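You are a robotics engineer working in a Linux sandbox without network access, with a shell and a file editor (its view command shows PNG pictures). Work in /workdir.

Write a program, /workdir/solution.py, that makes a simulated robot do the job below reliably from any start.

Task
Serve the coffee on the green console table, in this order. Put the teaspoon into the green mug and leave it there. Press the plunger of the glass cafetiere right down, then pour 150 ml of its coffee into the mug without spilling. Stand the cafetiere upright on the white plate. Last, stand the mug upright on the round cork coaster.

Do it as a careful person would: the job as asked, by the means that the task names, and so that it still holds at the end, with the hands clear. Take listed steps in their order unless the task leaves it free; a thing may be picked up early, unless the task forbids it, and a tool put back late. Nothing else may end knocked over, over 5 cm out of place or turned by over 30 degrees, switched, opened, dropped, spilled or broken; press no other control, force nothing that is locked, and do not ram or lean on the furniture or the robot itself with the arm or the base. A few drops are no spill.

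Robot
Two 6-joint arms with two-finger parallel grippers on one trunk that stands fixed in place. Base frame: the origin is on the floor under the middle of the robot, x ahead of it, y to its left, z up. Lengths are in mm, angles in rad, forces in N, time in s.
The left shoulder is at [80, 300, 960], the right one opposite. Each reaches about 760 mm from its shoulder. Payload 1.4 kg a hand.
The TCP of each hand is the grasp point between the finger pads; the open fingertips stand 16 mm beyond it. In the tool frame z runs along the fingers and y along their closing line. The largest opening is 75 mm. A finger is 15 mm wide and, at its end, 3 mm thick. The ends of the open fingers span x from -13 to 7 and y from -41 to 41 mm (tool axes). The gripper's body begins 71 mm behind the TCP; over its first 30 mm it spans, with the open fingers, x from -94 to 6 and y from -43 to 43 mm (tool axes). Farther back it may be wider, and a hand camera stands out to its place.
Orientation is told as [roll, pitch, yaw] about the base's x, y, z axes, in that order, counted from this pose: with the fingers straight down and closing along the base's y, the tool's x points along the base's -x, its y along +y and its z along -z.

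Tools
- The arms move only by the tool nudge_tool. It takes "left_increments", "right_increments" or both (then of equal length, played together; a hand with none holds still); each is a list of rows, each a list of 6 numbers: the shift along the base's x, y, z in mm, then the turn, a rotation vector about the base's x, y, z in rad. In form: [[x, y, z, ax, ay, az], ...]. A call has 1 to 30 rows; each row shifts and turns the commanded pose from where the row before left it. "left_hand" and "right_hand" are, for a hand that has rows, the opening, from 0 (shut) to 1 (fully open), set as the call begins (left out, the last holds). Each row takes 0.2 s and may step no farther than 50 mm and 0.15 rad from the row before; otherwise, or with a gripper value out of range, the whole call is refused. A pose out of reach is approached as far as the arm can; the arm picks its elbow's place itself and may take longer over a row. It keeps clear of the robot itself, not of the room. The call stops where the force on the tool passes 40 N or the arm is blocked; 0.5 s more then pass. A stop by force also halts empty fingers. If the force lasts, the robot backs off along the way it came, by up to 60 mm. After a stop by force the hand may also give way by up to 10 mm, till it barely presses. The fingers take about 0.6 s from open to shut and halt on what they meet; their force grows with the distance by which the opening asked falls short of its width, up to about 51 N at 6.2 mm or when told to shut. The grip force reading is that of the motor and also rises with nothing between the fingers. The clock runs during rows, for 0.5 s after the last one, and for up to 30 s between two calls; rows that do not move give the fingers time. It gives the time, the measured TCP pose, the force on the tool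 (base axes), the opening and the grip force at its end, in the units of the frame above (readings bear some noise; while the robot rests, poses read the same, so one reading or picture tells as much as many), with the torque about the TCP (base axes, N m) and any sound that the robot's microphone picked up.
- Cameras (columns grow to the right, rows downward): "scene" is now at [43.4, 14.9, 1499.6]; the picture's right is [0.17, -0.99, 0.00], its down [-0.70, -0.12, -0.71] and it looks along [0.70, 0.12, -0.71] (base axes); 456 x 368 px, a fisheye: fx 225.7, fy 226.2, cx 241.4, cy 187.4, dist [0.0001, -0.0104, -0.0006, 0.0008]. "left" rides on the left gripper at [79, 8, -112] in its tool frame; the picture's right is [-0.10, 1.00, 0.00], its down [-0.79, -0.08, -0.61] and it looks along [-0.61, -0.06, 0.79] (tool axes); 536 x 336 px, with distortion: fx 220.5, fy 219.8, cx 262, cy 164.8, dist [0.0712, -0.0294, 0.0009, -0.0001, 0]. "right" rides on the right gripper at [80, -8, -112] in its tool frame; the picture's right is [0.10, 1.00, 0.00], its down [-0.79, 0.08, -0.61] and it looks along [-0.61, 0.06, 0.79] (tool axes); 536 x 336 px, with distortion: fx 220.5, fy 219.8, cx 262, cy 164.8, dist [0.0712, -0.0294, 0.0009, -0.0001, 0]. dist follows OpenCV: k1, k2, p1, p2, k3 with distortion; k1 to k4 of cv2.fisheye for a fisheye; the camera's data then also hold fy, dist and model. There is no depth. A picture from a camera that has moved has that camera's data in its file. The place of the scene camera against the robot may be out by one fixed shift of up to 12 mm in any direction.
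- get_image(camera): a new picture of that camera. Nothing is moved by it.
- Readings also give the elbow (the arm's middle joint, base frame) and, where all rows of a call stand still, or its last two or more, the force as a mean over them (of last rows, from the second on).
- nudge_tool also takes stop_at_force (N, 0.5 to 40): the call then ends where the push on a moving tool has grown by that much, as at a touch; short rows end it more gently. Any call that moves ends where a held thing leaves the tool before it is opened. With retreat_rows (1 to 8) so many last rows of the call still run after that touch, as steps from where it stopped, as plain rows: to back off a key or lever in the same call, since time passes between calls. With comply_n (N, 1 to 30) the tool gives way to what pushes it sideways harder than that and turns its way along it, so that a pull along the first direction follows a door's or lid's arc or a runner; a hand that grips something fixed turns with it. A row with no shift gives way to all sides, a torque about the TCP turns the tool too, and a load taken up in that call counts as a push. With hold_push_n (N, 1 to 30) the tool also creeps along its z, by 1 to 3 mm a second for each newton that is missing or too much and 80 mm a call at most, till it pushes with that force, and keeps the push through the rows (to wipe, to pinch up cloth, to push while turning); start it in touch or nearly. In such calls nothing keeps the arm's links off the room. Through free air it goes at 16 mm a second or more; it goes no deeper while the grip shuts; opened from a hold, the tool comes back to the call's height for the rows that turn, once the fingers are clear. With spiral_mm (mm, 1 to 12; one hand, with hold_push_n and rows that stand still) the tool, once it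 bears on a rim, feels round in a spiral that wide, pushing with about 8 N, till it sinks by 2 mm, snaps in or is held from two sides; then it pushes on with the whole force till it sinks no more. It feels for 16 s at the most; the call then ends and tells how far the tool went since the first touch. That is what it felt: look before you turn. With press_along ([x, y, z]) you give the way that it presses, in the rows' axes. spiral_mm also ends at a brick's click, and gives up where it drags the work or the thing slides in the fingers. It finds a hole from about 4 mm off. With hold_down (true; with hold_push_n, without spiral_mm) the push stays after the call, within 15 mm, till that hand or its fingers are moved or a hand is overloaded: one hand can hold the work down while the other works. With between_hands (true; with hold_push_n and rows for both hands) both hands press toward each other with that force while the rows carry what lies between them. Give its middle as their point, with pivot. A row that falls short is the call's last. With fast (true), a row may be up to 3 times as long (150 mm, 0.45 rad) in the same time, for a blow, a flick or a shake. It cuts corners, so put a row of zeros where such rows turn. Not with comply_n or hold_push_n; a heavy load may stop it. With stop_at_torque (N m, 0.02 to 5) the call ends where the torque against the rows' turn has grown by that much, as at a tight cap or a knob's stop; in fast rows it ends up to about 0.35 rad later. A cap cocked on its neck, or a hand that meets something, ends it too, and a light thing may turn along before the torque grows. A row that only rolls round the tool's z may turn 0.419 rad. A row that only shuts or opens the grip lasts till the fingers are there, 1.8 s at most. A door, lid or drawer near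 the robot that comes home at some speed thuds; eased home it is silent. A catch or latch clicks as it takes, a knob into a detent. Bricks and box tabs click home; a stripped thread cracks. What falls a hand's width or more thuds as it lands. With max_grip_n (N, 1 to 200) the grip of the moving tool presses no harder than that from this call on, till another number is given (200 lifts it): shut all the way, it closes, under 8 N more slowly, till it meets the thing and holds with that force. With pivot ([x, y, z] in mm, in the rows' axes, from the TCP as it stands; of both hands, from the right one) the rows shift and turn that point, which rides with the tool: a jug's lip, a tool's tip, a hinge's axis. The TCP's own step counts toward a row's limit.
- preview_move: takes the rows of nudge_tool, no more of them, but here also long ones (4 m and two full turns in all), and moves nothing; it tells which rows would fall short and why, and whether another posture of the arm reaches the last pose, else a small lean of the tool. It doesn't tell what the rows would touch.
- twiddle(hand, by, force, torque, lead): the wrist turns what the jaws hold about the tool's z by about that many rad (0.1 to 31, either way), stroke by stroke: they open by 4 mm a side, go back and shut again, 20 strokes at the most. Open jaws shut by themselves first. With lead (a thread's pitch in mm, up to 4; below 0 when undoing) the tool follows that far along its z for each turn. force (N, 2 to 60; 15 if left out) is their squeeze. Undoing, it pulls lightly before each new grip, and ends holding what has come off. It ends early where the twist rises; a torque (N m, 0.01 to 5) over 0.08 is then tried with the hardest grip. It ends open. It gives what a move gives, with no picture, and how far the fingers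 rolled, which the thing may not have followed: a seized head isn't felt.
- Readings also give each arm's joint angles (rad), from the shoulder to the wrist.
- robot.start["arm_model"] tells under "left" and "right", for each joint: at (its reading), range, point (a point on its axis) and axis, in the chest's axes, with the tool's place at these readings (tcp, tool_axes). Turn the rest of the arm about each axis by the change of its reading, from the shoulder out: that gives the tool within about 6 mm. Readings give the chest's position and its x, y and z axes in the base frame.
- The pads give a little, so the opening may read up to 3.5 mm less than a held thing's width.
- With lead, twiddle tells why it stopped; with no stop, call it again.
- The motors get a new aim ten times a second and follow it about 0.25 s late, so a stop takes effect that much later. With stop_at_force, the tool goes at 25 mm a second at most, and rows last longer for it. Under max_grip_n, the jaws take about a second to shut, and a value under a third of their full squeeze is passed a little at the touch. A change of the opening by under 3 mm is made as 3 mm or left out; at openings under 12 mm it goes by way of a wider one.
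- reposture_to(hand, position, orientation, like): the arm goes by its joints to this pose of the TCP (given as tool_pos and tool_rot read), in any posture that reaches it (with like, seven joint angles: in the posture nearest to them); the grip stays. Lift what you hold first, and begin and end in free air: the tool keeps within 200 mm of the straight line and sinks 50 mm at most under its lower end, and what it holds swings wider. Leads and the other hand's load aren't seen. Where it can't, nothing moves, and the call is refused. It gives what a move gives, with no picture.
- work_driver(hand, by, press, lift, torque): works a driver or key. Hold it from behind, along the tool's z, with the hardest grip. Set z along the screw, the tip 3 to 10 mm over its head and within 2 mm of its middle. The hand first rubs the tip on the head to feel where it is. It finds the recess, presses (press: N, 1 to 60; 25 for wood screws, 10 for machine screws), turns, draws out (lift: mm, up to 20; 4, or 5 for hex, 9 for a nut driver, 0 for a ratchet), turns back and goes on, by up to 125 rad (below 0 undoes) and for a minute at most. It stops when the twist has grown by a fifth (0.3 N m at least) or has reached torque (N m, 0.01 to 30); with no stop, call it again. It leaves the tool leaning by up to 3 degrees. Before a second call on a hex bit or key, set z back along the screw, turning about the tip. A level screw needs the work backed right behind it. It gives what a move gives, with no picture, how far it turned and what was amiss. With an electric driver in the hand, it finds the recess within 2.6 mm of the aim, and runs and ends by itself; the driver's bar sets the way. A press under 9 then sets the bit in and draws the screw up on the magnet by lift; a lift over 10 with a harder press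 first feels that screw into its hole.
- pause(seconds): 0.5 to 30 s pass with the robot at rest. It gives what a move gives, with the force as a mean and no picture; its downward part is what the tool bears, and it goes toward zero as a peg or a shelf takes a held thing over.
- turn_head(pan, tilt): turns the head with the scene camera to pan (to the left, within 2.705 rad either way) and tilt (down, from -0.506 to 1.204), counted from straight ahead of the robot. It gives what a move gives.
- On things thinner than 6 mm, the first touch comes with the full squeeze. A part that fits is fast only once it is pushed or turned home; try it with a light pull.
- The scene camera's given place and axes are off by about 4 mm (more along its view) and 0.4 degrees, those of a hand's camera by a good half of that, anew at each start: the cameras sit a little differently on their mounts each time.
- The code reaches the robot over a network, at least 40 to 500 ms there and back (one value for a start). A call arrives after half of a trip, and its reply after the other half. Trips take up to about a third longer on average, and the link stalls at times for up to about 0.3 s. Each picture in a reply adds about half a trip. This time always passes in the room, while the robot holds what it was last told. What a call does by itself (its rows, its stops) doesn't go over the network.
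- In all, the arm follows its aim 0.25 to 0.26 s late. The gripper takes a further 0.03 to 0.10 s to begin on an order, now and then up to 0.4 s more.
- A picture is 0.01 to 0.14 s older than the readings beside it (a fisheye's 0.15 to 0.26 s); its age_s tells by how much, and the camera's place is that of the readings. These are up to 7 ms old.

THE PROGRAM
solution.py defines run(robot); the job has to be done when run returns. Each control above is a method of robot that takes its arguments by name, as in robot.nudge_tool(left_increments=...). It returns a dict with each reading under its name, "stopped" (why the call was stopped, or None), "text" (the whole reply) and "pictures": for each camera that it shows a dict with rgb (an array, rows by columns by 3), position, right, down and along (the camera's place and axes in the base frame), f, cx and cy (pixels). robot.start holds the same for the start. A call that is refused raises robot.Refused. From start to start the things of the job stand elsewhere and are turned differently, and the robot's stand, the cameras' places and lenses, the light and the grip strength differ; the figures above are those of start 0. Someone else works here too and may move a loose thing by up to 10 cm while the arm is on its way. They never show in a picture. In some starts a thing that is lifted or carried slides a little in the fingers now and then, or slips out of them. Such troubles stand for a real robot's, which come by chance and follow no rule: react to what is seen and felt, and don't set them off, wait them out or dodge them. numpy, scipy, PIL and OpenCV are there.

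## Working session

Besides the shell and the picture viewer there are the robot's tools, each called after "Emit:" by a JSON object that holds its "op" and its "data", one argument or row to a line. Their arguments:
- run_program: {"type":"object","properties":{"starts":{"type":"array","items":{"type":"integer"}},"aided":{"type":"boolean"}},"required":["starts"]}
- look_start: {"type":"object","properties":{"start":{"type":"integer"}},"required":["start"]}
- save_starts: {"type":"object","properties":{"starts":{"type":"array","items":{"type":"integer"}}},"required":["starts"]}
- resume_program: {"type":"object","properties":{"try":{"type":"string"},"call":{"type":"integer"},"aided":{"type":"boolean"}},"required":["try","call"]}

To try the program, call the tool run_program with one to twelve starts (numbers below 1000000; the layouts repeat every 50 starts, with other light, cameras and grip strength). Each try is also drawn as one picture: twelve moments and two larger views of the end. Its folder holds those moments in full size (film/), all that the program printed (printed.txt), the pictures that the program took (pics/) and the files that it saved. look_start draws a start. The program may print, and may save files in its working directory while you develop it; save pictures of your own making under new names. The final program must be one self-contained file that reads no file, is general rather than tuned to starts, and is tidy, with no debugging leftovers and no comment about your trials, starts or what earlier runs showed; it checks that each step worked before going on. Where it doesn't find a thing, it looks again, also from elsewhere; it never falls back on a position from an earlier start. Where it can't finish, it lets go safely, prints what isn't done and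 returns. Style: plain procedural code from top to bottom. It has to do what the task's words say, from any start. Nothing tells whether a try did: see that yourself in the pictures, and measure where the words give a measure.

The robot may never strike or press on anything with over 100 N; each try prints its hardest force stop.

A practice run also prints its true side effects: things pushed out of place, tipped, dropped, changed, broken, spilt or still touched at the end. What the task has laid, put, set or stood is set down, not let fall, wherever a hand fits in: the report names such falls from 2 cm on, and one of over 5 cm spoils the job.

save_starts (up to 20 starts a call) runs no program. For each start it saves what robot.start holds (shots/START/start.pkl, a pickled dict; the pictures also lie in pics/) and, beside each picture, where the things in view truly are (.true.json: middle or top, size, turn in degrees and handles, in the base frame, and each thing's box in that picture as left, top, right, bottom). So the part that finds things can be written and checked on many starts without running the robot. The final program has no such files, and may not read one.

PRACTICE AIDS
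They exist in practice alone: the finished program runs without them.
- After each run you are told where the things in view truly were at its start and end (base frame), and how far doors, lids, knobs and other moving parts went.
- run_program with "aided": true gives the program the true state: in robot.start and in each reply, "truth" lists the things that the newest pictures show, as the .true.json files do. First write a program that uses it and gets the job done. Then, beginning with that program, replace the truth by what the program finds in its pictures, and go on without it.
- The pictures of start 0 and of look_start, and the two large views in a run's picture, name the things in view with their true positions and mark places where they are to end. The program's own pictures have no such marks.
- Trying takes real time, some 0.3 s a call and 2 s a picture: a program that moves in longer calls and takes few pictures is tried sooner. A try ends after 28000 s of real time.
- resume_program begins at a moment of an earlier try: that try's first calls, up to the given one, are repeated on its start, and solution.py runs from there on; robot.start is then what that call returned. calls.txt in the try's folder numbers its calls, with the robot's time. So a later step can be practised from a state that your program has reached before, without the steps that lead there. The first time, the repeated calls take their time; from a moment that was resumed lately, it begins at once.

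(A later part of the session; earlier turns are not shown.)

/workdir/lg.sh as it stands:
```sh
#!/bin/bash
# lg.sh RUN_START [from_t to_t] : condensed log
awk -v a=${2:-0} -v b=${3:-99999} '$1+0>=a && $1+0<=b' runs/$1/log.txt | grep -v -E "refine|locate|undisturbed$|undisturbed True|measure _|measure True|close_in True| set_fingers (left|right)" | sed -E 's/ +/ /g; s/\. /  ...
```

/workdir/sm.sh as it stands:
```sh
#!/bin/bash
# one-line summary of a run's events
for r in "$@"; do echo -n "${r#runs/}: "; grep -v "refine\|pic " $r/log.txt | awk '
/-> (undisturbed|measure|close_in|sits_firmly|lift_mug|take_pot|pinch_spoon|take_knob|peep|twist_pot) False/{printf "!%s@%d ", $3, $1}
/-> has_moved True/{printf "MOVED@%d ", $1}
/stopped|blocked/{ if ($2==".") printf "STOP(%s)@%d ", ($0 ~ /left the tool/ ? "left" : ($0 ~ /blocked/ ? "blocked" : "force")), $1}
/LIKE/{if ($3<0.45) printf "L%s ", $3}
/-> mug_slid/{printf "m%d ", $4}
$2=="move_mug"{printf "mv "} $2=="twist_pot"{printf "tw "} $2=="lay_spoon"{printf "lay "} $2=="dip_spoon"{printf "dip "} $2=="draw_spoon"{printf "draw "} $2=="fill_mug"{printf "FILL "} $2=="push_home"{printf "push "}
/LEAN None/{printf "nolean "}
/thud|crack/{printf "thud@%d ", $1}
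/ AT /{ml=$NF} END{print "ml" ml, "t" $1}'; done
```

Emit:
{"op": "run_program", "data": {
  "starts": [196,197,198,199,200,201,202,203,204,205]
}}

```text
start 196: the program ran to its end; ended at 519 s after 261 calls; force stops 0; side effects: none; picture: runs/064_start196/film.png
truly, at the start (base frame, mm): teaspoon middle [446.0, 179.0, 919.0], turned 158.0 degrees; green mug middle [596.0, 146.0, 962.0], turned -113.0 degrees; cafetiere plunger middle [607.0, -87.0, 1115.0], slid to 0.2 (shut 0.0, open 118.0); cafetiere middle [594.0, -62.0, 996.0], turned 117.0 degrees; side plate middle [492.0, -299.0, 922.0], turned 17.0 degrees; coaster middle [559.0, 372.0, 915.0], turned 94.0 degrees; left console drawer middle [547.0, 176.0, 808.0], slid to 0.0 (shut 0.0, open 270.0); right console drawer middle [547.0, -457.0, 808.0], slid to 0.0 (shut 0.0, open 270.0); middle console drawer middle [547.0, -140.0, 808.0], slid to 0.0 (shut 0.0, open 270.0); colander middle [590.0, 195.0, 604.0], turned -145.0 degrees; cafetiere lid middle [607.0, -87.0, 1094.0], turned 117.0 degrees; mixing bowl middle [590.0, 195.0, 578.0], turned -180.0 degrees; blender dial middle [641.0, -568.0, 986.0], turned to 0.0 degrees (shut 0.0, open 90.0)
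truly, at the end (base frame, mm): teaspoon middle [579.0, 357.0, 986.0], turned 160.0 degrees; green mug middle [546.0, 356.0, 968.0], turned -150.0 degrees; cafetiere plunger middle [491.0, -297.0, 1004.0], slid to 118.0 (shut 0.0, open 118.0); cafetiere middle [513.0, -314.0, 1002.0], turned -38.0 degrees; side plate middle [492.0, -299.0, 922.0], turned 17.0 degrees; coaster middle [559.0, 372.0, 915.0], turned 94.0 degrees; cafetiere lid middle [491.0, -297.0, 1100.0], turned -37.0 degrees; right console drawer middle [547.0, -457.0, 808.0], slid to 0.0 (shut 0.0, open 270.0); blender dial middle [641.0, -568.0, 986.0], turned to 0.0 degrees (shut 0.0, open 90.0); grey cookbook middle [730.0, -440.0, 1054.0], turned -180.0 degrees; left console drawer middle [547.0, 176.0, 808.0], slid to 0.0 (shut 0.0, open 270.0); black cookbook middle [732.0, -400.0, 1058.0], turned -180.0 degrees; red cookbook middle [734.0, -360.0, 1051.0], turned -180.0 degrees
truly, parts that move: cafetiere plunger slides from 0 (shut) to 118 (open) mm: 0.2 at the start, 0.2 to 118 on the way, 118 at the end; left console drawer slides from 0 (shut) to 270 (open) mm: 0 at the start, 0 to 0 on the way, 0 at the end; right console drawer slides from 0 (shut) to 270 (open) mm: 0 at the start, 0 to 0 on the way, 0 at the end; middle console drawer slides from 0 (shut) to 270 (open) mm: 0 at the start, 0 to 0 on the way, 0 at the end; blender dial turns from 0 (shut) to 90 (open) degrees: 0 at the start, 0 to 0 on the way, 0 at the end; blender rotor turns from 0 (shut) to 360 (open) degrees: -0 at the start, -0 to -0 on the way, -0 at the end

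start 197: the program ran to its end; ended at 374 s after 241 calls; force stops 0; side effects: none; picture: runs/064_start197/film.png
truly, at the start (base frame, mm): teaspoon middle [417.0, 62.0, 919.0], turned -100.0 degrees; green mug middle [586.0, 173.0, 962.0], turned 93.0 degrees; cafetiere plunger middle [589.0, -18.0, 1115.0], slid to 0.2 (shut 0.0, open 118.0); cafetiere middle [564.0, -29.0, 996.0], turned -156.0 degrees; side plate middle [465.0, -284.0, 922.0], turned -2.0 degrees; coaster middle [591.0, 315.0, 915.0], turned 17.0 degrees; left console drawer middle [547.0, 176.0, 808.0], slid to 0.0 (shut 0.0, open 270.0); coaster middle [528.0, -457.0, 790.0], turned -180.0 degrees; right console drawer middle [547.0, -457.0, 808.0], slid to 0.0 (shut 0.0, open 270.0); blender dial middle [641.0, -568.0, 986.0], turned to 0.0 degrees (shut 0.0, open 90.0); cafetiere lid middle [589.0, -18.0, 1094.0], turned -156.0 degrees
truly, at the end (base frame, mm): teaspoon middle [601.0, 304.0, 984.0], turned -174.0 degrees; green mug middle [588.0, 331.0, 968.0], turned 91.0 degrees; cafetiere plunger middle [465.0, -289.0, 1004.0], slid to 118.0 (shut 0.0, open 118.0); cafetiere middle [487.0, -306.0, 1002.0], turned -38.0 degrees; side plate middle [465.0, -284.0, 922.0], turned -2.0 degrees; coaster middle [591.0, 315.0, 915.0], turned 17.0 degrees; cafetiere lid middle [465.0, -289.0, 1100.0], turned -37.0 degrees; right console drawer middle [547.0, -457.0, 808.0], slid to 0.0 (shut 0.0, open 270.0); blender dial middle [641.0, -568.0, 986.0], turned to 0.0 degrees (shut 0.0, open 90.0); grey cookbook middle [730.0, -440.0, 1054.0], turned -180.0 degrees; black cookbook middle [732.0, -400.0, 1058.0], turned -180.0 degrees; red cookbook middle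 [734.0, -360.0, 1051.0], turned -180.0 degrees; left console drawer middle [547.0, 176.0, 808.0], slid to 0.0 (shut 0.0, open 270.0); white cookbook middle [737.0, -326.0, 1041.0], turned -180.0 degrees
truly, parts that move: cafetiere plunger slides from 0 (shut) to 118 (open) mm: 0.2 at the start, 0.2 to 118 on the way, 118 at the end; left console drawer slides from 0 (shut) to 270 (open) mm: 0 at the start, 0 to 0 on the way, 0 at the end; right console drawer slides from 0 (shut) to 270 (open) mm: 0 at the start, 0 to 0 on the way, 0 at the end; blender dial turns from 0 (shut) to 90 (open) degrees: 0 at the start, 0 to 0 on the way, 0 at the end; middle console drawer slides from 0 (shut) to 270 (open) mm: 0 at the start, 0 to 0 on the way, 0 at the end; blender rotor turns from 0 (shut) to 360 (open) degrees: -0 at the start, -0 to -0 on the way, -0 at the end

start 198: the program ran to its end; ended at 372 s after 246 calls; force stops 0; side effects: none; picture: runs/064_start198/film.png
truly, at the start (base frame, mm): teaspoon middle [416.0, 18.0, 919.0], turned 75.0 degrees; green mug middle [545.0, 39.0, 962.0], turned -6.0 degrees; cafetiere plunger middle [560.0, -111.0, 1115.0], slid to 0.2 (shut 0.0, open 118.0); cafetiere middle [588.0, -114.0, 996.0], turned -6.0 degrees; side plate middle [483.0, -319.0, 922.0], turned -12.0 degrees; coaster middle [622.0, 274.0, 915.0], turned -168.0 degrees; middle console drawer middle [547.0, -190.0, 808.0], slid to 0.0 (shut 0.0, open 270.0); left console drawer middle [547.0, 126.0, 808.0], slid to 0.0 (shut 0.0, open 270.0); tongs middle [592.0, -145.0, 802.0], turned -180.0 degrees; cafetiere lid middle [560.0, -111.0, 1094.0], turned -6.0 degrees; right console drawer middle [547.0, -507.0,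 808.0], slid to 0.0 (shut 0.0, open 270.0); colander middle [590.0, 145.0, 604.0], turned -145.0 degrees; mixing bowl middle [590.0, 145.0, 578.0], turned -180.0 degrees
truly, at the end (base frame, mm): teaspoon middle [636.0, 272.0, 986.0], turned -165.0 degrees; green mug middle [637.0, 271.0, 968.0], turned -5.0 degrees; cafetiere plunger middle [488.0, -320.0, 1004.0], slid to 117.7 (shut 0.0, open 118.0); cafetiere middle [511.0, -335.0, 1002.0], turned -33.0 degrees; side plate middle [483.0, -319.0, 922.0], turned -12.0 degrees; coaster middle [622.0, 274.0, 915.0], turned -168.0 degrees; cafetiere lid middle [488.0, -320.0, 1100.0], turned -33.0 degrees; right console drawer middle [547.0, -507.0, 808.0], slid to 0.0 (shut 0.0, open 270.0); blender dial middle [641.0, -618.0, 986.0], turned to 0.0 degrees (shut 0.0, open 90.0); black cookbook middle [732.0, -450.0, 1058.0], turned -180.0 degrees; red cookbook middle [734.0, -410.0, 1051.0], turned -180.0 degrees; grey cookbook middle [730.0, -490.0, 1054.0], turned -180.0 degrees; white cookbook middle [737.0, -376.0, 1041.0], turned -180.0 degrees; middle console drawer middle [547.0, -190.0, 808.0], slid to 0.0 (shut 0.0, open 270.0); cream cookbook middle [738.0, -349.0, 1039.0], turned -180.0 degrees
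truly, parts that move: cafetiere plunger slides from 0 (shut) to 118 (open) mm: 0.2 at the start, 0.2 to 118 on the way, 117.7 at the end; middle console drawer slides from 0 (shut) to 270 (open) mm: 0 at the start, 0 to 0 on the way, 0 at the end; left console drawer slides from 0 (shut) to 270 (open) mm: 0 at the start, 0 to 0 on the way, 0 at the end; right console drawer slides from 0 (shut) to 270 (open) mm: 0 at the start, 0 to 0 on the way, 0 at the end; blender dial turns from 0 (shut) to 90 (open) degrees: 0 at the start, 0 to 0 on the way, 0 at the end; blender rotor turns from 0 (shut) to 360 (open) degrees: -0 at the start, -0 to -0 on the way, -0 at the end

start 199: the program ran to its end; ended at 601 s after 322 calls; force stops 0; side effects: none; picture: runs/064_start199/film.png
truly, at the start (base frame, mm): teaspoon middle [429.0, 38.0, 919.0], turned 91.0 degrees; green mug middle [626.0, 104.0, 962.0], turned -178.0 degrees; cafetiere plunger middle [578.0, -68.0, 1115.0], slid to 0.2 (shut 0.0, open 118.0); cafetiere middle [566.0, -43.0, 996.0], turned 116.0 degrees; side plate middle [472.0, -259.0, 922.0], turned 175.0 degrees; coaster middle [478.0, 352.0, 915.0], turned -44.0 degrees; right console drawer middle [547.0, -457.0, 808.0], slid to 0.0 (shut 0.0, open 270.0); left console drawer middle [547.0, 176.0, 808.0], slid to 0.0 (shut 0.0, open 270.0); middle console drawer middle [547.0, -140.0, 808.0], slid to 0.0 (shut 0.0, open 270.0); blender dial middle [641.0, -568.0, 986.0], turned to 0.0 degrees (shut 0.0, open 90.0); colander middle [590.0, 195.0, 604.0], turned -145.0 degrees; mixing bowl middle [590.0, 195.0, 578.0], turned -180.0 degrees
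truly, at the end (base frame, mm): teaspoon middle [484.0, 356.0, 981.0], turned -150.0 degrees; green mug middle [458.0, 351.0, 968.0], turned -174.0 degrees; cafetiere plunger middle [478.0, -253.0, 1004.0], slid to 118.0 (shut 0.0, open 118.0); cafetiere middle [500.0, -270.0, 1002.0], turned -36.0 degrees; side plate middle [472.0, -259.0, 922.0], turned 175.0 degrees; coaster middle [478.0, 352.0, 915.0], turned -44.0 degrees; cafetiere lid middle [478.0, -253.0, 1100.0], turned -35.0 degrees; right console drawer middle [547.0, -457.0, 808.0], slid to 0.0 (shut 0.0, open 270.0); blender dial middle [641.0, -568.0, 986.0], turned to 0.0 degrees (shut 0.0, open 90.0); black cookbook middle [732.0, -400.0, 1058.0], turned -180.0 degrees; grey cookbook middle [730.0, -440.0, 1054.0], turned -180.0 degrees; red cookbook middle [734.0, -360.0, 1051.0], turned -180.0 degrees; white cookbook middle [737.0, -326.0, 1041.0], turned -180.0 degrees; left console drawer middle [547.0, 176.0, 808.0], slid to 0.0 (shut 0.0, open 270.0); cream cookbook middle [738.0, -299.0, 1039.0], turned -180.0 degrees
truly, parts that move: cafetiere plunger slides from 0 (shut) to 118 (open) mm: 0.2 at the start, 0.2 to 118 on the way, 118 at the end; right console drawer slides from 0 (shut) to 270 (open) mm: 0 at the start, 0 to 0 on the way, 0 at the end; left console drawer slides from 0 (shut) to 270 (open) mm: 0 at the start, 0 to 0 on the way, 0 at the end; middle console drawer slides from 0 (shut) to 270 (open) mm: 0 at the start, 0 to 0 on the way, 0 at the end; blender dial turns from 0 (shut) to 90 (open) degrees: 0 at the start, 0 to 0 on the way, 0 at the end

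start 200: the program ran to its end; ended at 404 s after 231 calls; force stops 0; side effects: none; picture: runs/064_start200/film.png
truly, at the start (base frame, mm): teaspoon middle [416.0, 47.0, 919.0], turned 84.0 degrees; green mug middle [620.0, 174.0, 962.0], turned -12.0 degrees; cafetiere plunger middle [584.0, -28.0, 1115.0], slid to 0.2 (shut 0.0, open 118.0); cafetiere middle [586.0, -56.0, 996.0], turned -86.0 degrees; side plate middle [484.0, -310.0, 922.0], turned -84.0 degrees; coaster middle [450.0, 291.0, 915.0], turned -129.0 degrees; right console drawer middle [547.0, -457.0, 808.0], slid to 0.0 (shut 0.0, open 270.0); left console drawer middle [547.0, 176.0, 808.0], slid to 0.0 (shut 0.0, open 270.0); middle console drawer middle [547.0, -140.0, 808.0], slid to 0.0 (shut 0.0, open 270.0); blender dial middle [641.0, -568.0, 986.0], turned to 0.0 degrees (shut 0.0, open 90.0); colander middle [590.0, 195.0, 604.0], turned -145.0 degrees; mixing bowl middle [590.0, 195.0, 578.0], turned -180.0 degrees
truly, at the end (base frame, mm): teaspoon middle [459.0, 302.0, 985.0], turned -126.0 degrees; green mug middle [468.0, 297.0, 968.0], turned 18.0 degrees; cafetiere plunger middle [486.0, -313.0, 1004.0], slid to 118.0 (shut 0.0, open 118.0); cafetiere middle [509.0, -329.0, 1002.0], turned -35.0 degrees; side plate middle [484.0, -310.0, 922.0], turned -84.0 degrees; coaster middle [450.0, 291.0, 915.0], turned -129.0 degrees; cafetiere lid middle [486.0, -313.0, 1100.0], turned -35.0 degrees; right console drawer middle [547.0, -457.0, 808.0], slid to 0.0 (shut 0.0, open 270.0); blender dial middle [641.0, -568.0, 986.0], turned to 0.0 degrees (shut 0.0, open 90.0); grey cookbook middle [730.0, -440.0, 1054.0], turned -180.0 degrees;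 black cookbook middle [732.0, -400.0, 1058.0], turned -180.0 degrees; red cookbook middle [734.0, -360.0, 1051.0], turned -180.0 degrees; white cookbook middle [737.0, -326.0, 1041.0], turned -180.0 degrees
truly, parts that move: cafetiere plunger slides from 0 (shut) to 118 (open) mm: 0.2 at the start, 0.2 to 118 on the way, 118 at the end; right console drawer slides from 0 (shut) to 270 (open) mm: 0 at the start, 0 to 0 on the way, 0 at the end; left console drawer slides from 0 (shut) to 270 (open) mm: 0 at the start, 0 to 0 on the way, 0 at the end; middle console drawer slides from 0 (shut) to 270 (open) mm: 0 at the start, 0 to 0 on the way, 0 at the end; blender dial turns from 0 (shut) to 90 (open) degrees: 0 at the start, 0 to 0 on the way, 0 at the end; blender rotor turns from 0 (shut) to 360 (open) degrees: -0 at the start, -0 to -0 on the way, -0 at the end

start 201: the program ran to its end; ended at 509 s after 267 calls; force stops 0; side effects: none; picture: runs/064_start201/film.png
truly, at the start (base frame, mm): teaspoon middle [443.0, 44.0, 919.0], turned -87.0 degrees; green mug middle [586.0, 8.0, 962.0], turned -5.0 degrees; cafetiere plunger middle [526.0, -127.0, 1115.0], slid to 0.2 (shut 0.0, open 118.0); cafetiere middle [552.0, -136.0, 996.0], turned -19.0 degrees; side plate middle [488.0, -342.0, 922.0], turned -163.0 degrees; coaster middle [537.0, 172.0, 915.0], turned 107.0 degrees; middle console drawer middle [547.0, -190.0, 808.0], slid to 0.0 (shut 0.0, open 270.0); left console drawer middle [547.0, 126.0, 808.0], slid to 0.0 (shut 0.0, open 270.0); tongs middle [592.0, -145.0, 802.0], turned -180.0 degrees; cafetiere lid middle [526.0, -127.0, 1094.0], turned -19.0 degrees; right console drawer middle [547.0, -507.0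, 808.0], slid to 0.0 (shut 0.0, open 270.0); colander middle [590.0, 145.0, 604.0], turned -145.0 degrees; mixing bowl middle [590.0, 145.0, 578.0], turned -180.0 degrees
truly, at the end (base frame, mm): teaspoon middle [541.0, 177.0, 982.0], turned -105.0 degrees; green mug middle [555.0, 180.0, 968.0], turned 31.0 degrees; cafetiere plunger middle [489.0, -342.0, 1004.0], slid to 118.0 (shut 0.0, open 118.0); cafetiere middle [509.0, -362.0, 1002.0], turned -46.0 degrees; side plate middle [488.0, -342.0, 922.0], turned -163.0 degrees; coaster middle [537.0, 172.0, 915.0], turned 107.0 degrees; cafetiere lid middle [489.0, -342.0, 1100.0], turned -47.0 degrees; right console drawer middle [547.0, -507.0, 808.0], slid to 0.0 (shut 0.0, open 270.0); blender dial middle [641.0, -618.0, 986.0], turned to 0.0 degrees (shut 0.0, open 90.0); black cookbook middle [732.0, -450.0, 1058.0], turned -180.0 degrees; red cookbook middle [734.0, -410.0, 1051.0], turned -180.0 degrees; grey cookbook middle [730.0, -490.0, 1054.0], turned -180.0 degrees; white cookbook middle [737.0, -376.0, 1041.0], turned -180.0 degrees; middle console drawer middle [547.0, -190.0, 808.0], slid to 0.0 (shut 0.0, open 270.0); cream cookbook middle [738.0, -349.0, 1039.0], turned -180.0 degrees
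truly, parts that move: cafetiere plunger slides from 0 (shut) to 118 (open) mm: 0.2 at the start, 0.2 to 118 on the way, 118 at the end; middle console drawer slides from 0 (shut) to 270 (open) mm: 0 at the start, 0 to 0 on the way, 0 at the end; left console drawer slides from 0 (shut) to 270 (open) mm: 0 at the start, 0 to 0 on the way, 0 at the end; right console drawer slides from 0 (shut) to 270 (open) mm: 0 at the start, 0 to 0 on the way, 0 at the end; blender dial turns from 0 (shut) to 90 (open) degrees: 0 at the start, 0 to 0 on the way, 0 at the end; blender rotor turns from 0 (shut) to 360 (open) degrees: -0 at the start, -0 to -0 on the way, -0 at the end

start 202: the program ran to its end; ended at 466 s after 160 calls; force stops 0; side effects: none; picture: runs/064_start202/film.png
truly, at the start (base frame, mm): teaspoon middle [491.0, -104.0, 919.0], turned 48.0 degrees; green mug middle [565.0, 100.0, 962.0], turned -109.0 degrees; cafetiere plunger middle [629.0, -110.0, 1115.0], slid to 0.2 (shut 0.0, open 118.0); cafetiere middle [640.0, -85.0, 996.0], turned 67.0 degrees; side plate middle [534.0, -325.0, 922.0], turned -169.0 degrees; coaster middle [633.0, 302.0, 915.0], turned 63.0 degrees; middle console drawer middle [597.0, -190.0, 808.0], slid to 0.0 (shut 0.0, open 270.0); left console drawer middle [597.0, 126.0, 808.0], slid to 0.0 (shut 0.0, open 270.0); right console drawer middle [597.0, -507.0, 808.0], slid to 0.0 (shut 0.0, open 270.0); cafetiere lid middle [629.0, -110.0, 1094.0], turned 67.0 degrees
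truly, at the end (base frame, mm): teaspoon middle [491.0, -104.0, 919.0], turned 48.0 degrees; green mug middle [476.0, 152.0, 962.0], turned 169.0 degrees; cafetiere plunger middle [629.0, -110.0, 1115.0], slid to 0.2 (shut 0.0, open 118.0); cafetiere middle [640.0, -85.0, 996.0], turned 67.0 degrees; side plate middle [534.0, -325.0, 922.0], turned -169.0 degrees; coaster middle [633.0, 302.0, 915.0], turned 63.0 degrees; right console drawer middle [597.0, -507.0, 808.0], slid to 0.0 (shut 0.0, open 270.0)
truly, parts that move: cafetiere plunger slides from 0 (shut) to 118 (open) mm: 0.2 at the start, 0.2 to 0.2 on the way, 0.2 at the end; middle console drawer slides from 0 (shut) to 270 (open) mm: 0 at the start, 0 to 0 on the way, 0 at the end; left console drawer slides from 0 (shut) to 270 (open) mm: 0 at the start, 0 to 0 on the way, 0 at the end; right console drawer slides from 0 (shut) to 270 (open) mm: 0 at the start, 0 to 0 on the way, 0 at the end
Not done: the teaspoon is not in the mug; the plunger is not pressed down; the 150 ml are not poured; the cafetiere is not on the plate; the mug is not on the coaster.

start 203: the program ran to its end; ended at 379 s after 246 calls; force stops 0; side effects: none; picture: runs/064_start203/film.png
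truly, at the start (base frame, mm): teaspoon middle [465.0, 107.0, 919.0], turned 92.0 degrees; green mug middle [620.0, 68.0, 962.0], turned -135.0 degrees; cafetiere plunger middle [578.0, -90.0, 1115.0], slid to 0.2 (shut 0.0, open 118.0); cafetiere middle [605.0, -98.0, 996.0], turned -16.0 degrees; side plate middle [560.0, -300.0, 922.0], turned -180.0 degrees; coaster middle [616.0, 339.0, 915.0], turned -7.0 degrees; middle console drawer middle [597.0, -190.0, 808.0], slid to 0.0 (shut 0.0, open 270.0); left console drawer middle [597.0, 126.0, 808.0], slid to 0.0 (shut 0.0, open 270.0); right console drawer middle [597.0, -507.0, 808.0], slid to 0.0 (shut 0.0, open 270.0); cafetiere lid middle [578.0, -90.0, 1094.0], turned -16.0 degrees
truly, at the end (base frame, mm): teaspoon middle [640.0, 331.0, 988.0], turned 162.0 degrees; green mug middle [601.0, 334.0, 968.0], turned -166.0 degrees; cafetiere plunger middle [565.0, -303.0, 1004.0], slid to 118.0 (shut 0.0, open 118.0); cafetiere middle [588.0, -319.0, 1002.0], turned -36.0 degrees; side plate middle [560.0, -300.0, 922.0], turned -180.0 degrees; coaster middle [616.0, 339.0, 915.0], turned -7.0 degrees; cafetiere lid middle [565.0, -303.0, 1100.0], turned -36.0 degrees; right console drawer middle [597.0, -507.0, 808.0], slid to 0.0 (shut 0.0, open 270.0); blender dial middle [691.0, -618.0, 986.0], turned to 0.0 degrees (shut 0.0, open 90.0)
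truly, parts that move: cafetiere plunger slides from 0 (shut) to 118 (open) mm: 0.2 at the start, 0.2 to 118 on the way, 118 at the end; middle console drawer slides from 0 (shut) to 270 (open) mm: 0 at the start, 0 to 0 on the way, 0 at the end; left console drawer slides from 0 (shut) to 270 (open) mm: 0 at the start, 0 to 0 on the way, 0 at the end; right console drawer slides from 0 (shut) to 270 (open) mm: 0 at the start, 0 to 0 on the way, 0 at the end; blender dial turns from 0 (shut) to 90 (open) degrees: 0 at the start, 0 to 0 on the way, 0 at the end

start 204: the program ran to its end; ended at 345 s after 244 calls; force stops 0; side effects: none; picture: runs/064_start204/film.png
truly, at the start (base frame, mm): teaspoon middle [462.0, 20.0, 919.0], turned -97.0 degrees; green mug middle [573.0, 134.0, 962.0], turned -97.0 degrees; cafetiere plunger middle [550.0, -14.0, 1115.0], slid to 0.2 (shut 0.0, open 118.0); cafetiere middle [578.0, -17.0, 996.0], turned -5.0 degrees; side plate middle [560.0, -200.0, 922.0], turned -180.0 degrees; coaster middle [592.0, 299.0, 915.0], turned -95.0 degrees; left console drawer middle [597.0, 226.0, 808.0], slid to 0.0 (shut 0.0, open 270.0); right console drawer middle [597.0, -407.0, 808.0], slid to 0.0 (shut 0.0, open 270.0); middle console drawer middle [597.0, -90.0, 808.0], slid to 0.0 (shut 0.0, open 270.0); cafetiere lid middle [550.0, -14.0, 1094.0], turned -5.0 degrees; colander middle [640.0, 245.0, 604.0], turned -145.0 degrees
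truly, at the end (base frame, mm): teaspoon middle [588.0, 304.0, 982.0], turned -42.0 degrees; green mug middle [613.0, 294.0, 968.0], turned -17.0 degrees; cafetiere plunger middle [557.0, -204.0, 1004.0], slid to 118.0 (shut 0.0, open 118.0); cafetiere middle [581.0, -218.0, 1002.0], turned -32.0 degrees; side plate middle [560.0, -200.0, 922.0], turned -180.0 degrees; coaster middle [592.0, 299.0, 915.0], turned -95.0 degrees; cafetiere lid middle [557.0, -204.0, 1100.0], turned -33.0 degrees; right console drawer middle [597.0, -407.0, 808.0], slid to 0.0 (shut 0.0, open 270.0); blender dial middle [691.0, -518.0, 986.0], turned to 0.0 degrees (shut 0.0, open 90.0); left console drawer middle [597.0, 226.0, 808.0], slid to 0.0 (shut 0.0, open 270.0)
truly, parts that move: cafetiere plunger slides from 0 (shut) to 118 (open) mm: 0.2 at the start, 0.2 to 118 on the way, 118 at the end; left console drawer slides from 0 (shut) to 270 (open) mm: 0 at the start, 0 to 0 on the way, 0 at the end; right console drawer slides from 0 (shut) to 270 (open) mm: 0 at the start, 0 to 0 on the way, 0 at the end; middle console drawer slides from 0 (shut) to 270 (open) mm: 0 at the start, 0 to 0 on the way, 0 at the end; blender dial turns from 0 (shut) to 90 (open) degrees: 0 at the start, 0 to 0 on the way, 0 at the end

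start 205: the program ran to its end; ended at 485 s after 259 calls; force stops 0; side effects: none; picture: runs/064_start205/film.png
truly, at the start (base frame, mm): teaspoon middle [468.0, 55.0, 919.0], turned 102.0 degrees; green mug middle [652.0, 164.0, 962.0], turned 11.0 degrees; cafetiere plunger middle [565.0, -40.0, 1115.0], slid to 0.2 (shut 0.0, open 118.0); cafetiere middle [592.0, -34.0, 996.0], turned 12.0 degrees; side plate middle [533.0, -320.0, 922.0], turned 110.0 degrees; coaster middle [594.0, 305.0, 915.0], turned -52.0 degrees; left console drawer middle [597.0, 176.0, 808.0], slid to 0.0 (shut 0.0, open 270.0); middle console drawer middle [597.0, -140.0, 808.0], slid to 0.0 (shut 0.0, open 270.0); right console drawer middle [597.0, -457.0, 808.0], slid to 0.0 (shut 0.0, open 270.0); cafetiere lid middle [565.0, -40.0, 1094.0], turned 12.0 degrees
truly, at the end (base frame, mm): teaspoon middle [607.0, 297.0, 984.0], turned -147.0 degrees; green mug middle [611.0, 307.0, 968.0], turned 11.0 degrees; cafetiere plunger middle [536.0, -314.0, 1004.0], slid to 118.0 (shut 0.0, open 118.0); cafetiere middle [557.0, -332.0, 1002.0], turned -39.0 degrees; side plate middle [533.0, -320.0, 922.0], turned 110.0 degrees; coaster middle [594.0, 305.0, 915.0], turned -52.0 degrees; cafetiere lid middle [536.0, -314.0, 1100.0], turned -40.0 degrees; right console drawer middle [597.0, -457.0, 808.0], slid to 0.0 (shut 0.0, open 270.0); blender dial middle [691.0, -568.0, 986.0], turned to 0.0 degrees (shut 0.0, open 90.0)
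truly, parts that move: cafetiere plunger slides from 0 (shut) to 118 (open) mm: 0.2 at the start, 0.2 to 118 on the way, 118 at the end; left console drawer slides from 0 (shut) to 270 (open) mm: 0 at the start, 0 to 0 on the way, 0 at the end; middle console drawer slides from 0 (shut) to 270 (open) mm: 0 at the start, 0 to 0 on the way, 0 at the end; right console drawer slides from 0 (shut) to 270 (open) mm: 0 at the start, 0 to 0 on the way, 0 at the end; blender dial turns from 0 (shut) to 90 (open) degrees: 0 at the start, 0 to 0 on the way, 0 at the end; blender rotor turns from 0 (shut) to 360 (open) degrees: -0 at the start, -0 to -0 on the way, -0 at the end
```

```bash
cd /workdir; ./sm.sh runs/064*; W=150 ./lg.sh 064_start202 | grep -E "AT |spoon_into|move_mug|pinch|draw|lay|False|travel.*no " | cut -c1-170 | head -50; for r in runs/*_start{2,52,102,152}; do [ -f $r/log.txt ] && ./sm.sh $r; done
```

```text
064_start196: dip push mv m1 tw tw FILL m-6 m-6 ml153 t517.1
064_start197: dip push STOP(blocked)@96 mv m-3 tw FILL m-6 m-6 ml145 t373.3
064_start198: dip push tw tw FILL m0 m-1 ml155 t370.9
064_start199: dip push STOP(blocked)@108 mv STOP(left)@156 mv STOP(left)@201 mv m-2 tw tw L0.13 !sits_firmly@377 L0.42 FILL m-1 m-1 ml142 t599.4
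064_start200: dip push STOP(blocked)@114 mv m-2 L0.44 FILL m-3 m-4 ml150 t402.6
064_start201: lay dip push mv m0 tw FILL m-4 m-5 ml148 t506.4
064_start202: mv m-1 mv m-2 mv m0 mv m-3 mv !undisturbed@283 !close_in@283 !lift_mug@283 mv m-6 mv m-2 mv m-21 ml0 t466.3
064_start203: dip push mv m0 tw FILL m-1 m-2 ml156 t378.2
064_start204: dip push mv m1 tw nolean FILL m-5 m-5 ml151 t344.6
064_start205: mv m0 dip push mv m1 tw FILL m-4 m-4 ml146 t483.1
 12.9 AT coaster [648.3 297.2 2] mug [583.5 112 -110.7] plate [541.3 -328.7 -0.1] pot [637.6 -114.9 65.5] spoon [534.2 -72.9 47.2] knob 327.0 lean Non
 12.9 spoon_into_mug
 12.9 move_mug (3.69,<[-28 -29 92] h136 p35 r-0>,[525 136 -3.5])
 71.9 -> spoon_into_mug False
 77.9 AT coaster [649.6 297.4 -4] mug [528.9 142.3 167] plate [542.3 -328.2 -0.1] pot [637.9 -114.6 65.6] spoon [534.8 -71.8 47.3] knob 327.0 lean Non
 77.9 spoon_into_mug
 77.9 move_mug (8.72,<[-4 -40 92] h174 p48 r0>,[575 108 2.9])
 134.8 -> spoon_into_mug False
 141.1 AT coaster [647.9 297.7 -4] mug [580 108.3 -180.7] plate [542 -328 -0.3] pot [637.4 -114.3 65.7] spoon [534.4 -71.3 47.2] knob 327.0 lean None 
 141.1 spoon_into_mug
 141.1 move_mug (4.20,<[-3 -40 92] h176 p48 r0>,[500 164 -3.1])
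 196.8 -> spoon_into_mug False
 201.5 AT coaster [648.5 299.1 -4] mug [499.6 161.3 -171.1] plate [541.9 -327.9 -0.4] pot [637.3 -114 65.9] spoon [534.1 -71 47.5] knob 327.0 lean Non
 201.5 spoon_into_mug
 201.5 move_mug (4.85,<[-18 -36 92] h154 p48 r-0>,[500 136 -3])
 255.6 -> spoon_into_mug False
 260.1 AT coaster [647.7 298.5 -3.9] mug [499.7 135.5 -158.8] plate [541.8 -327.7 -0.5] pot [637.2 -113.8 65.9] spoon [533.7 -70.8 47.4] knob 327.0 le
 260.1 spoon_into_mug
 260.1 move_mug (3.22,<[-18 -36 92] h153 p48 r-0>,[525 136 -3.3])
 283.3 -> undisturbed False
 283.3 -> close_in False
 283.3 -> lift_mug False
 283.3 -> spoon_into_mug False
 288.7 AT coaster [647 298.7 -3.9] mug [541.4 66.8 -160.5] plate [541.6 -327.7 -0.6] pot [637.1 -113.8 65.7] spoon [533.8 -70.7 47.3] knob 327.0 lean 
 288.7 spoon_into_mug
 288.7 move_mug (3.46,<[-20 -35 92] h150 p48 r0>,[525 136 -3.3])
 345.4 -> spoon_into_mug False
 351.1 AT coaster [646 298.9 -3.9] mug [524.4 142.7 -179.3] plate [541.3 -327.7 -0.8] pot [636.6 -113.9 65.8] spoon [533.8 -70.8 47.2] knob 327.0 lean
 351.1 spoon_into_mug
 351.1 move_mug (8.72,<[-13 -38 92] h161 p48 r0>,[575 108 -3.1])
 404.2 -> spoon_into_mug False
 410.5 AT coaster [645.6 298.9 -3.9] mug [579 105.4 -166.9] plate [541.3 -327.5 -0.9] pot [636.5 -113.5 65.8] spoon [533.6 -70.6 47.3] knob 327.0 lean
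 410.5 spoon_into_mug
 410.5 move_mug (3.09,<[-13 -38 92] h161 p48 r0>,[500 136 -3.4])
 461.5 -> spoon_into_mug False
 466.3 AT coaster [645.5 299 -3.9] mug [500 136 -196.9] plate [541.4 -327.6 -0.9] pot [636.8 -113.8 65.9] spoon [533.7 -70.6 47.3] knob 327.0 lean Non
024_start2: dip push STOP(blocked)@186 mv tw tw tw FILL mv ml175 t432.8
025_start2: ml175 t454.5
027_start2: ml175 t470.6
030_start102: mv dip push STOP(blocked)@184 tw tw tw FILL ml147 t419.8
052_start152: mv m0 mv m-1 lay dip push STOP(blocked)@261 mv m-1 tw tw tw FILL m-1 m-1 ml154 t653.9
```

```bash
cd /workdir; wc -l src/p*.py; ls runs/064_start202; W=200 ./lg.sh 064_start202 | head -80
```

```text
  180 src/p1.py
  393 src/p2.py
  220 src/p3.py
  508 src/p4.py
  433 src/p5.py
  194 src/p6.py
   58 src/p9.py
 1986 total
calls.txt
film
film.png
log.txt
moves.pkl
pics
printed.txt
snap_1.pkl
snap_2.pkl
snap_3.pkl
snap_4.pkl
snap_5.pkl
snap_6.pkl
snap_7.pkl
snap_8.pkl
solution.py
views.pkl
 1.6  l 5 <[292 298 1020] h-0 p72 r0> err [-2.7 0.1 2.9] [0.2 0 0.1] lag 2 F [-1.1,1.5,-3.7] gap 75.0 0.0 w0.0 
 3.4  r 5 <[288 -300 1020] h0 p72 r0> err [-0.3 -0.9 0.7] [0.1 0 -0.4] lag 3 F [-1.3,0.1,-4.5] gap 75.0 0.1 w0.0 
 3.4 pic 0 left
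 3.4 pic 1 right
 3.4 travel left <[310 410 1100] h-25 p38 r0> gap=0
 7.9  l 14 <[310 410 1100] h-25 p38 r-0> err [-1.2 -1.1 -1.5] [-0.2 0.3 0] lag 4 F [-0.6,-4.7,-4.7] gap 0.0 44.9 w0.0 
 7.9 travel right <[310 -410 1100] h25 p38 r-0> gap=0
 11.6  r 14 <[310 -410 1100] h25 p38 r0> err [-1.4 -0.4 -0.2] [-0 0.3 0.1] lag 2 F [1.6,1.1,0.0] gap 0.0 44.6 w0.0 
 12.9 pic 2 scene
 12.9 pic 3 left
 12.9 pic 4 right
 12.9 AT coaster [648.3 297.2 2] mug [583.5 112 -110.7] plate [541.3 -328.7 -0.1] pot [637.6 -114.9 65.5] spoon [534.2 -72.9 47.2] knob 327.0 lean None ml 0
 12.9 SNAP 1 calls 10
 12.9 spoon_into_mug
 12.9 move_mug (3.69,<[-28 -29 92] h136 p35 r-0>,[525 136 -3.5])
 12.9 lift_mug <[-28 -29 92] h136 p35 r-0>
 12.9 close_in left mug <[-28 -29 92] h136 p35 r-0> _ 36.00
 12.9 travel left <[526 130 1069] h25 p35 r-0> 36.00
 50.3  l 29 <[526 130 1069] h25 p35 r-0> err [-0.5 0.8 1.8] [-0.3 -0.4 -0.3] lag 5 F [-6.7,5.4,-4.4] gap 35.9 0.2 w0.0 
 50.3 pic 5 scene
 50.3 pic 6 right
 50.3 pic 7 left
 53.9  l 4 <[547 140 1018] h26 p35 r-0> err [-0.1 1.9 -2.5] [0.2 0.2 -0] lag 4 F [0.5,-1.4,2.5] gap 35.9 0.0 w0.0 
 55.2  l 3 <[565 149 1004] h26 p35 r-0> err [-1.1 0.7 0.9] [-0 0 -0.2] lag 5 F [-6.6,2.7,-1.5] gap 35.9 0.1 w0.0 
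 56.7 -> set_fingers 7.10
 58.4  l 5 <[565 149 1024] h23 p35 r-5> err [0.3 -0.7 -1.2] [-0.1 0.1 0.2] lag 35 F [5.7,-5.0,-1.8] gap 7.1 58.9 w3.4 
 58.4 -> lift_mug True
 62.2  l 15 <[562 153 1024] h-68 p35 r-5> err [-1.1 1 -6.7] [0.3 0.8 0] lag 26 F [11.6,-0.8,-1.3] gap 7.1 59.1 w3.4 
 63.1  l 1 <[562 153 1024] h-68 p35 r-5> err [-1.2 0.1 -0.8] [-0.1 0.5 0.4] lag 30 F [-2.4,-1.2,-6.5] gap 7.1 59.1 w3.9 
 63.1 set_down left [525 136 -3.5]
 63.1 mug_slid left
 63.1 pic 8 left
 63.1 -> mug_slid -1.58
 66.8  l 11 <[561 165 1002] h-65 p35 r-0> err [-2.8 -3.5 3.6] [-0.4 0.4 -0.5] lag 4 F [4.1,1.2,3.4] gap 7.1 59.1 w0.0 
 66.8 release left
 66.8 let_go left 36.00 [-15 0 -65]
 67.7  l 1 <[561 165 1002] h-65 p35 r-0> err [-2.2 -1.1 3.3] [-0.4 0.4 -0.2] lag 6 F [1.7,0.2,1.4] gap 7.1 59.2 w0.0 
 70.0 -> set_fingers 36.10
 71.9  l 5 <[542 205 1052] h-65 p35 r-0> err [0.8 -0.2 -1.7] [0.2 0.2 -0] lag 9 F [8.2,1.1,1.6] gap 36.1 0.0 w0.0 
 71.9 -> spoon_into_mug False
 71.9 travel left <[310 410 1100] h-25 p38 r0> gap=0
 77.9  l 25 <[310 410 1100] h-25 p38 r-0> err [-1.8 -1.3 -2.5] [0.3 0.5 0.2] lag 2 F [2.0,1.2,3.3] gap 0.0 44.0 w0.0 
 77.9 pic 9 scene
 77.9 pic 10 left
 77.9 pic 11 right
 77.9 AT coaster [649.6 297.4 -4] mug [528.9 142.3 167] plate [542.3 -328.2 -0.1] pot [637.9 -114.6 65.6] spoon [534.8 -71.8 47.3] knob 327.0 lean None ml 0
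 77.9 SNAP 2 calls 29
 77.9 spoon_into_mug
 77.9 move_mug (8.72,<[-4 -40 92] h174 p48 r0>,[575 108 2.9])
 77.9 lift_mug <[-4 -40 92] h174 p48 r0>
 77.9 close_in left mug <[-4 -40 92] h174 p48 r0> _ 36.00
 77.9 travel left <[511 191 1077] h-19 p48 r-0> 36.00
 114.2  l 23 <[511 191 1077] h-19 p48 r0> err [-0.3 -1.3 0.7] [-0 -0 0.3] lag 4 F [-1.0,1.6,-1.2] gap 35.9 0.1 w0.0 
 114.2 pic 12 scene
 114.2 pic 13 right
 114.2 pic 14 left
 117.8  l 4 <[524 187 1023] h-19 p48 r-0> err [-0.1 0.3 0.6] [-0.2 0.1 0] lag 7 F [0.9,-0.9,2.6] gap 35.9 0.0 w0.0 
 119.1  l 3 <[540 182 1004] h-19 p48 r-0> err [0.4 -0.2 1.7] [0.1 -0.5 -0] lag 4 F [-3.7,1.7,-1.7] gap 35.9 0.0 w0.0 
 120.6 -> set_fingers 6.10
 122.3  l 5 <[540 182 1024] h-23 p48 r-6> err [-0.1 0.7 0.2] [-0 -0.1 0.5] lag 22 F [-6.6,0.6,-6.3] gap 5.9 59.1 w3.4 
 122.3 -> lift_mug True
 126.1  l 15 <[588 146 1024] h-23 p48 r-6> err [1 0.4 1.1] [0.1 -0.4 0.6] lag 22 F [-7.6,2.2,-6.3] gap 5.9 59.1 w3.4 
 126.1 set_down left [575 108 2.9]
 126.1 mug_slid left
 126.1 pic 15 left
 126.1 -> mug_slid -2.91
 129.8  l 11 <[582 161 1001] h-19 p48 r0> err [1.5 -5.4 3.3] [-1 -0.5 -0.5] lag 5 F [4.7,-1.3,4.1] gap 5.9 59.3 w0.0 
 129.8 release left
 129.8 let_go left 36.00 [-15 0 -65]
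 130.7  l 1 <[582 161 1001] h-19 p48 r0> err [2 -3.5 3.3] [-0.9 -0.6 -0.3] lag 10 F [5.1,-2.8,3.0] gap 5.9 59.0 w0.0 
 133.0 -> set_fingers 35.90
 134.8  l 5 <[551 171 1059] h-19 p48 r0> err [0.6 -1.5 -2.4] [-0 0.2 0] lag 9 F [-2.0,-0.8,-3.6] gap 35.9 0.1 w0.0 
 134.8 -> spoon_into_mug False
 134.8 travel left <[310 410 1100] h-25 p38 r0> gap=0
 141.1  l 27 <[310 410 1100] h-25 p38 r-0> err [0.1 -0.9 -0] [0.2 0.1 0.2] lag 3 F [1.4,1.3,3.0] gap 0.0 45.2 w0.0 
 141.1 pic 16 scene
 141.1 pic 17 left
 141.1 pic 18 right
 141.1 AT coaster [647.9 297.7 -4] mug [580 108.3 -180.7] plate [542 -328 -0.3] pot [637.4 -114.3 65.7] spoon [534.4 -71.3 47.2] knob 327.0 lean None ml 0
 141.1 SNAP 3 calls 47
```

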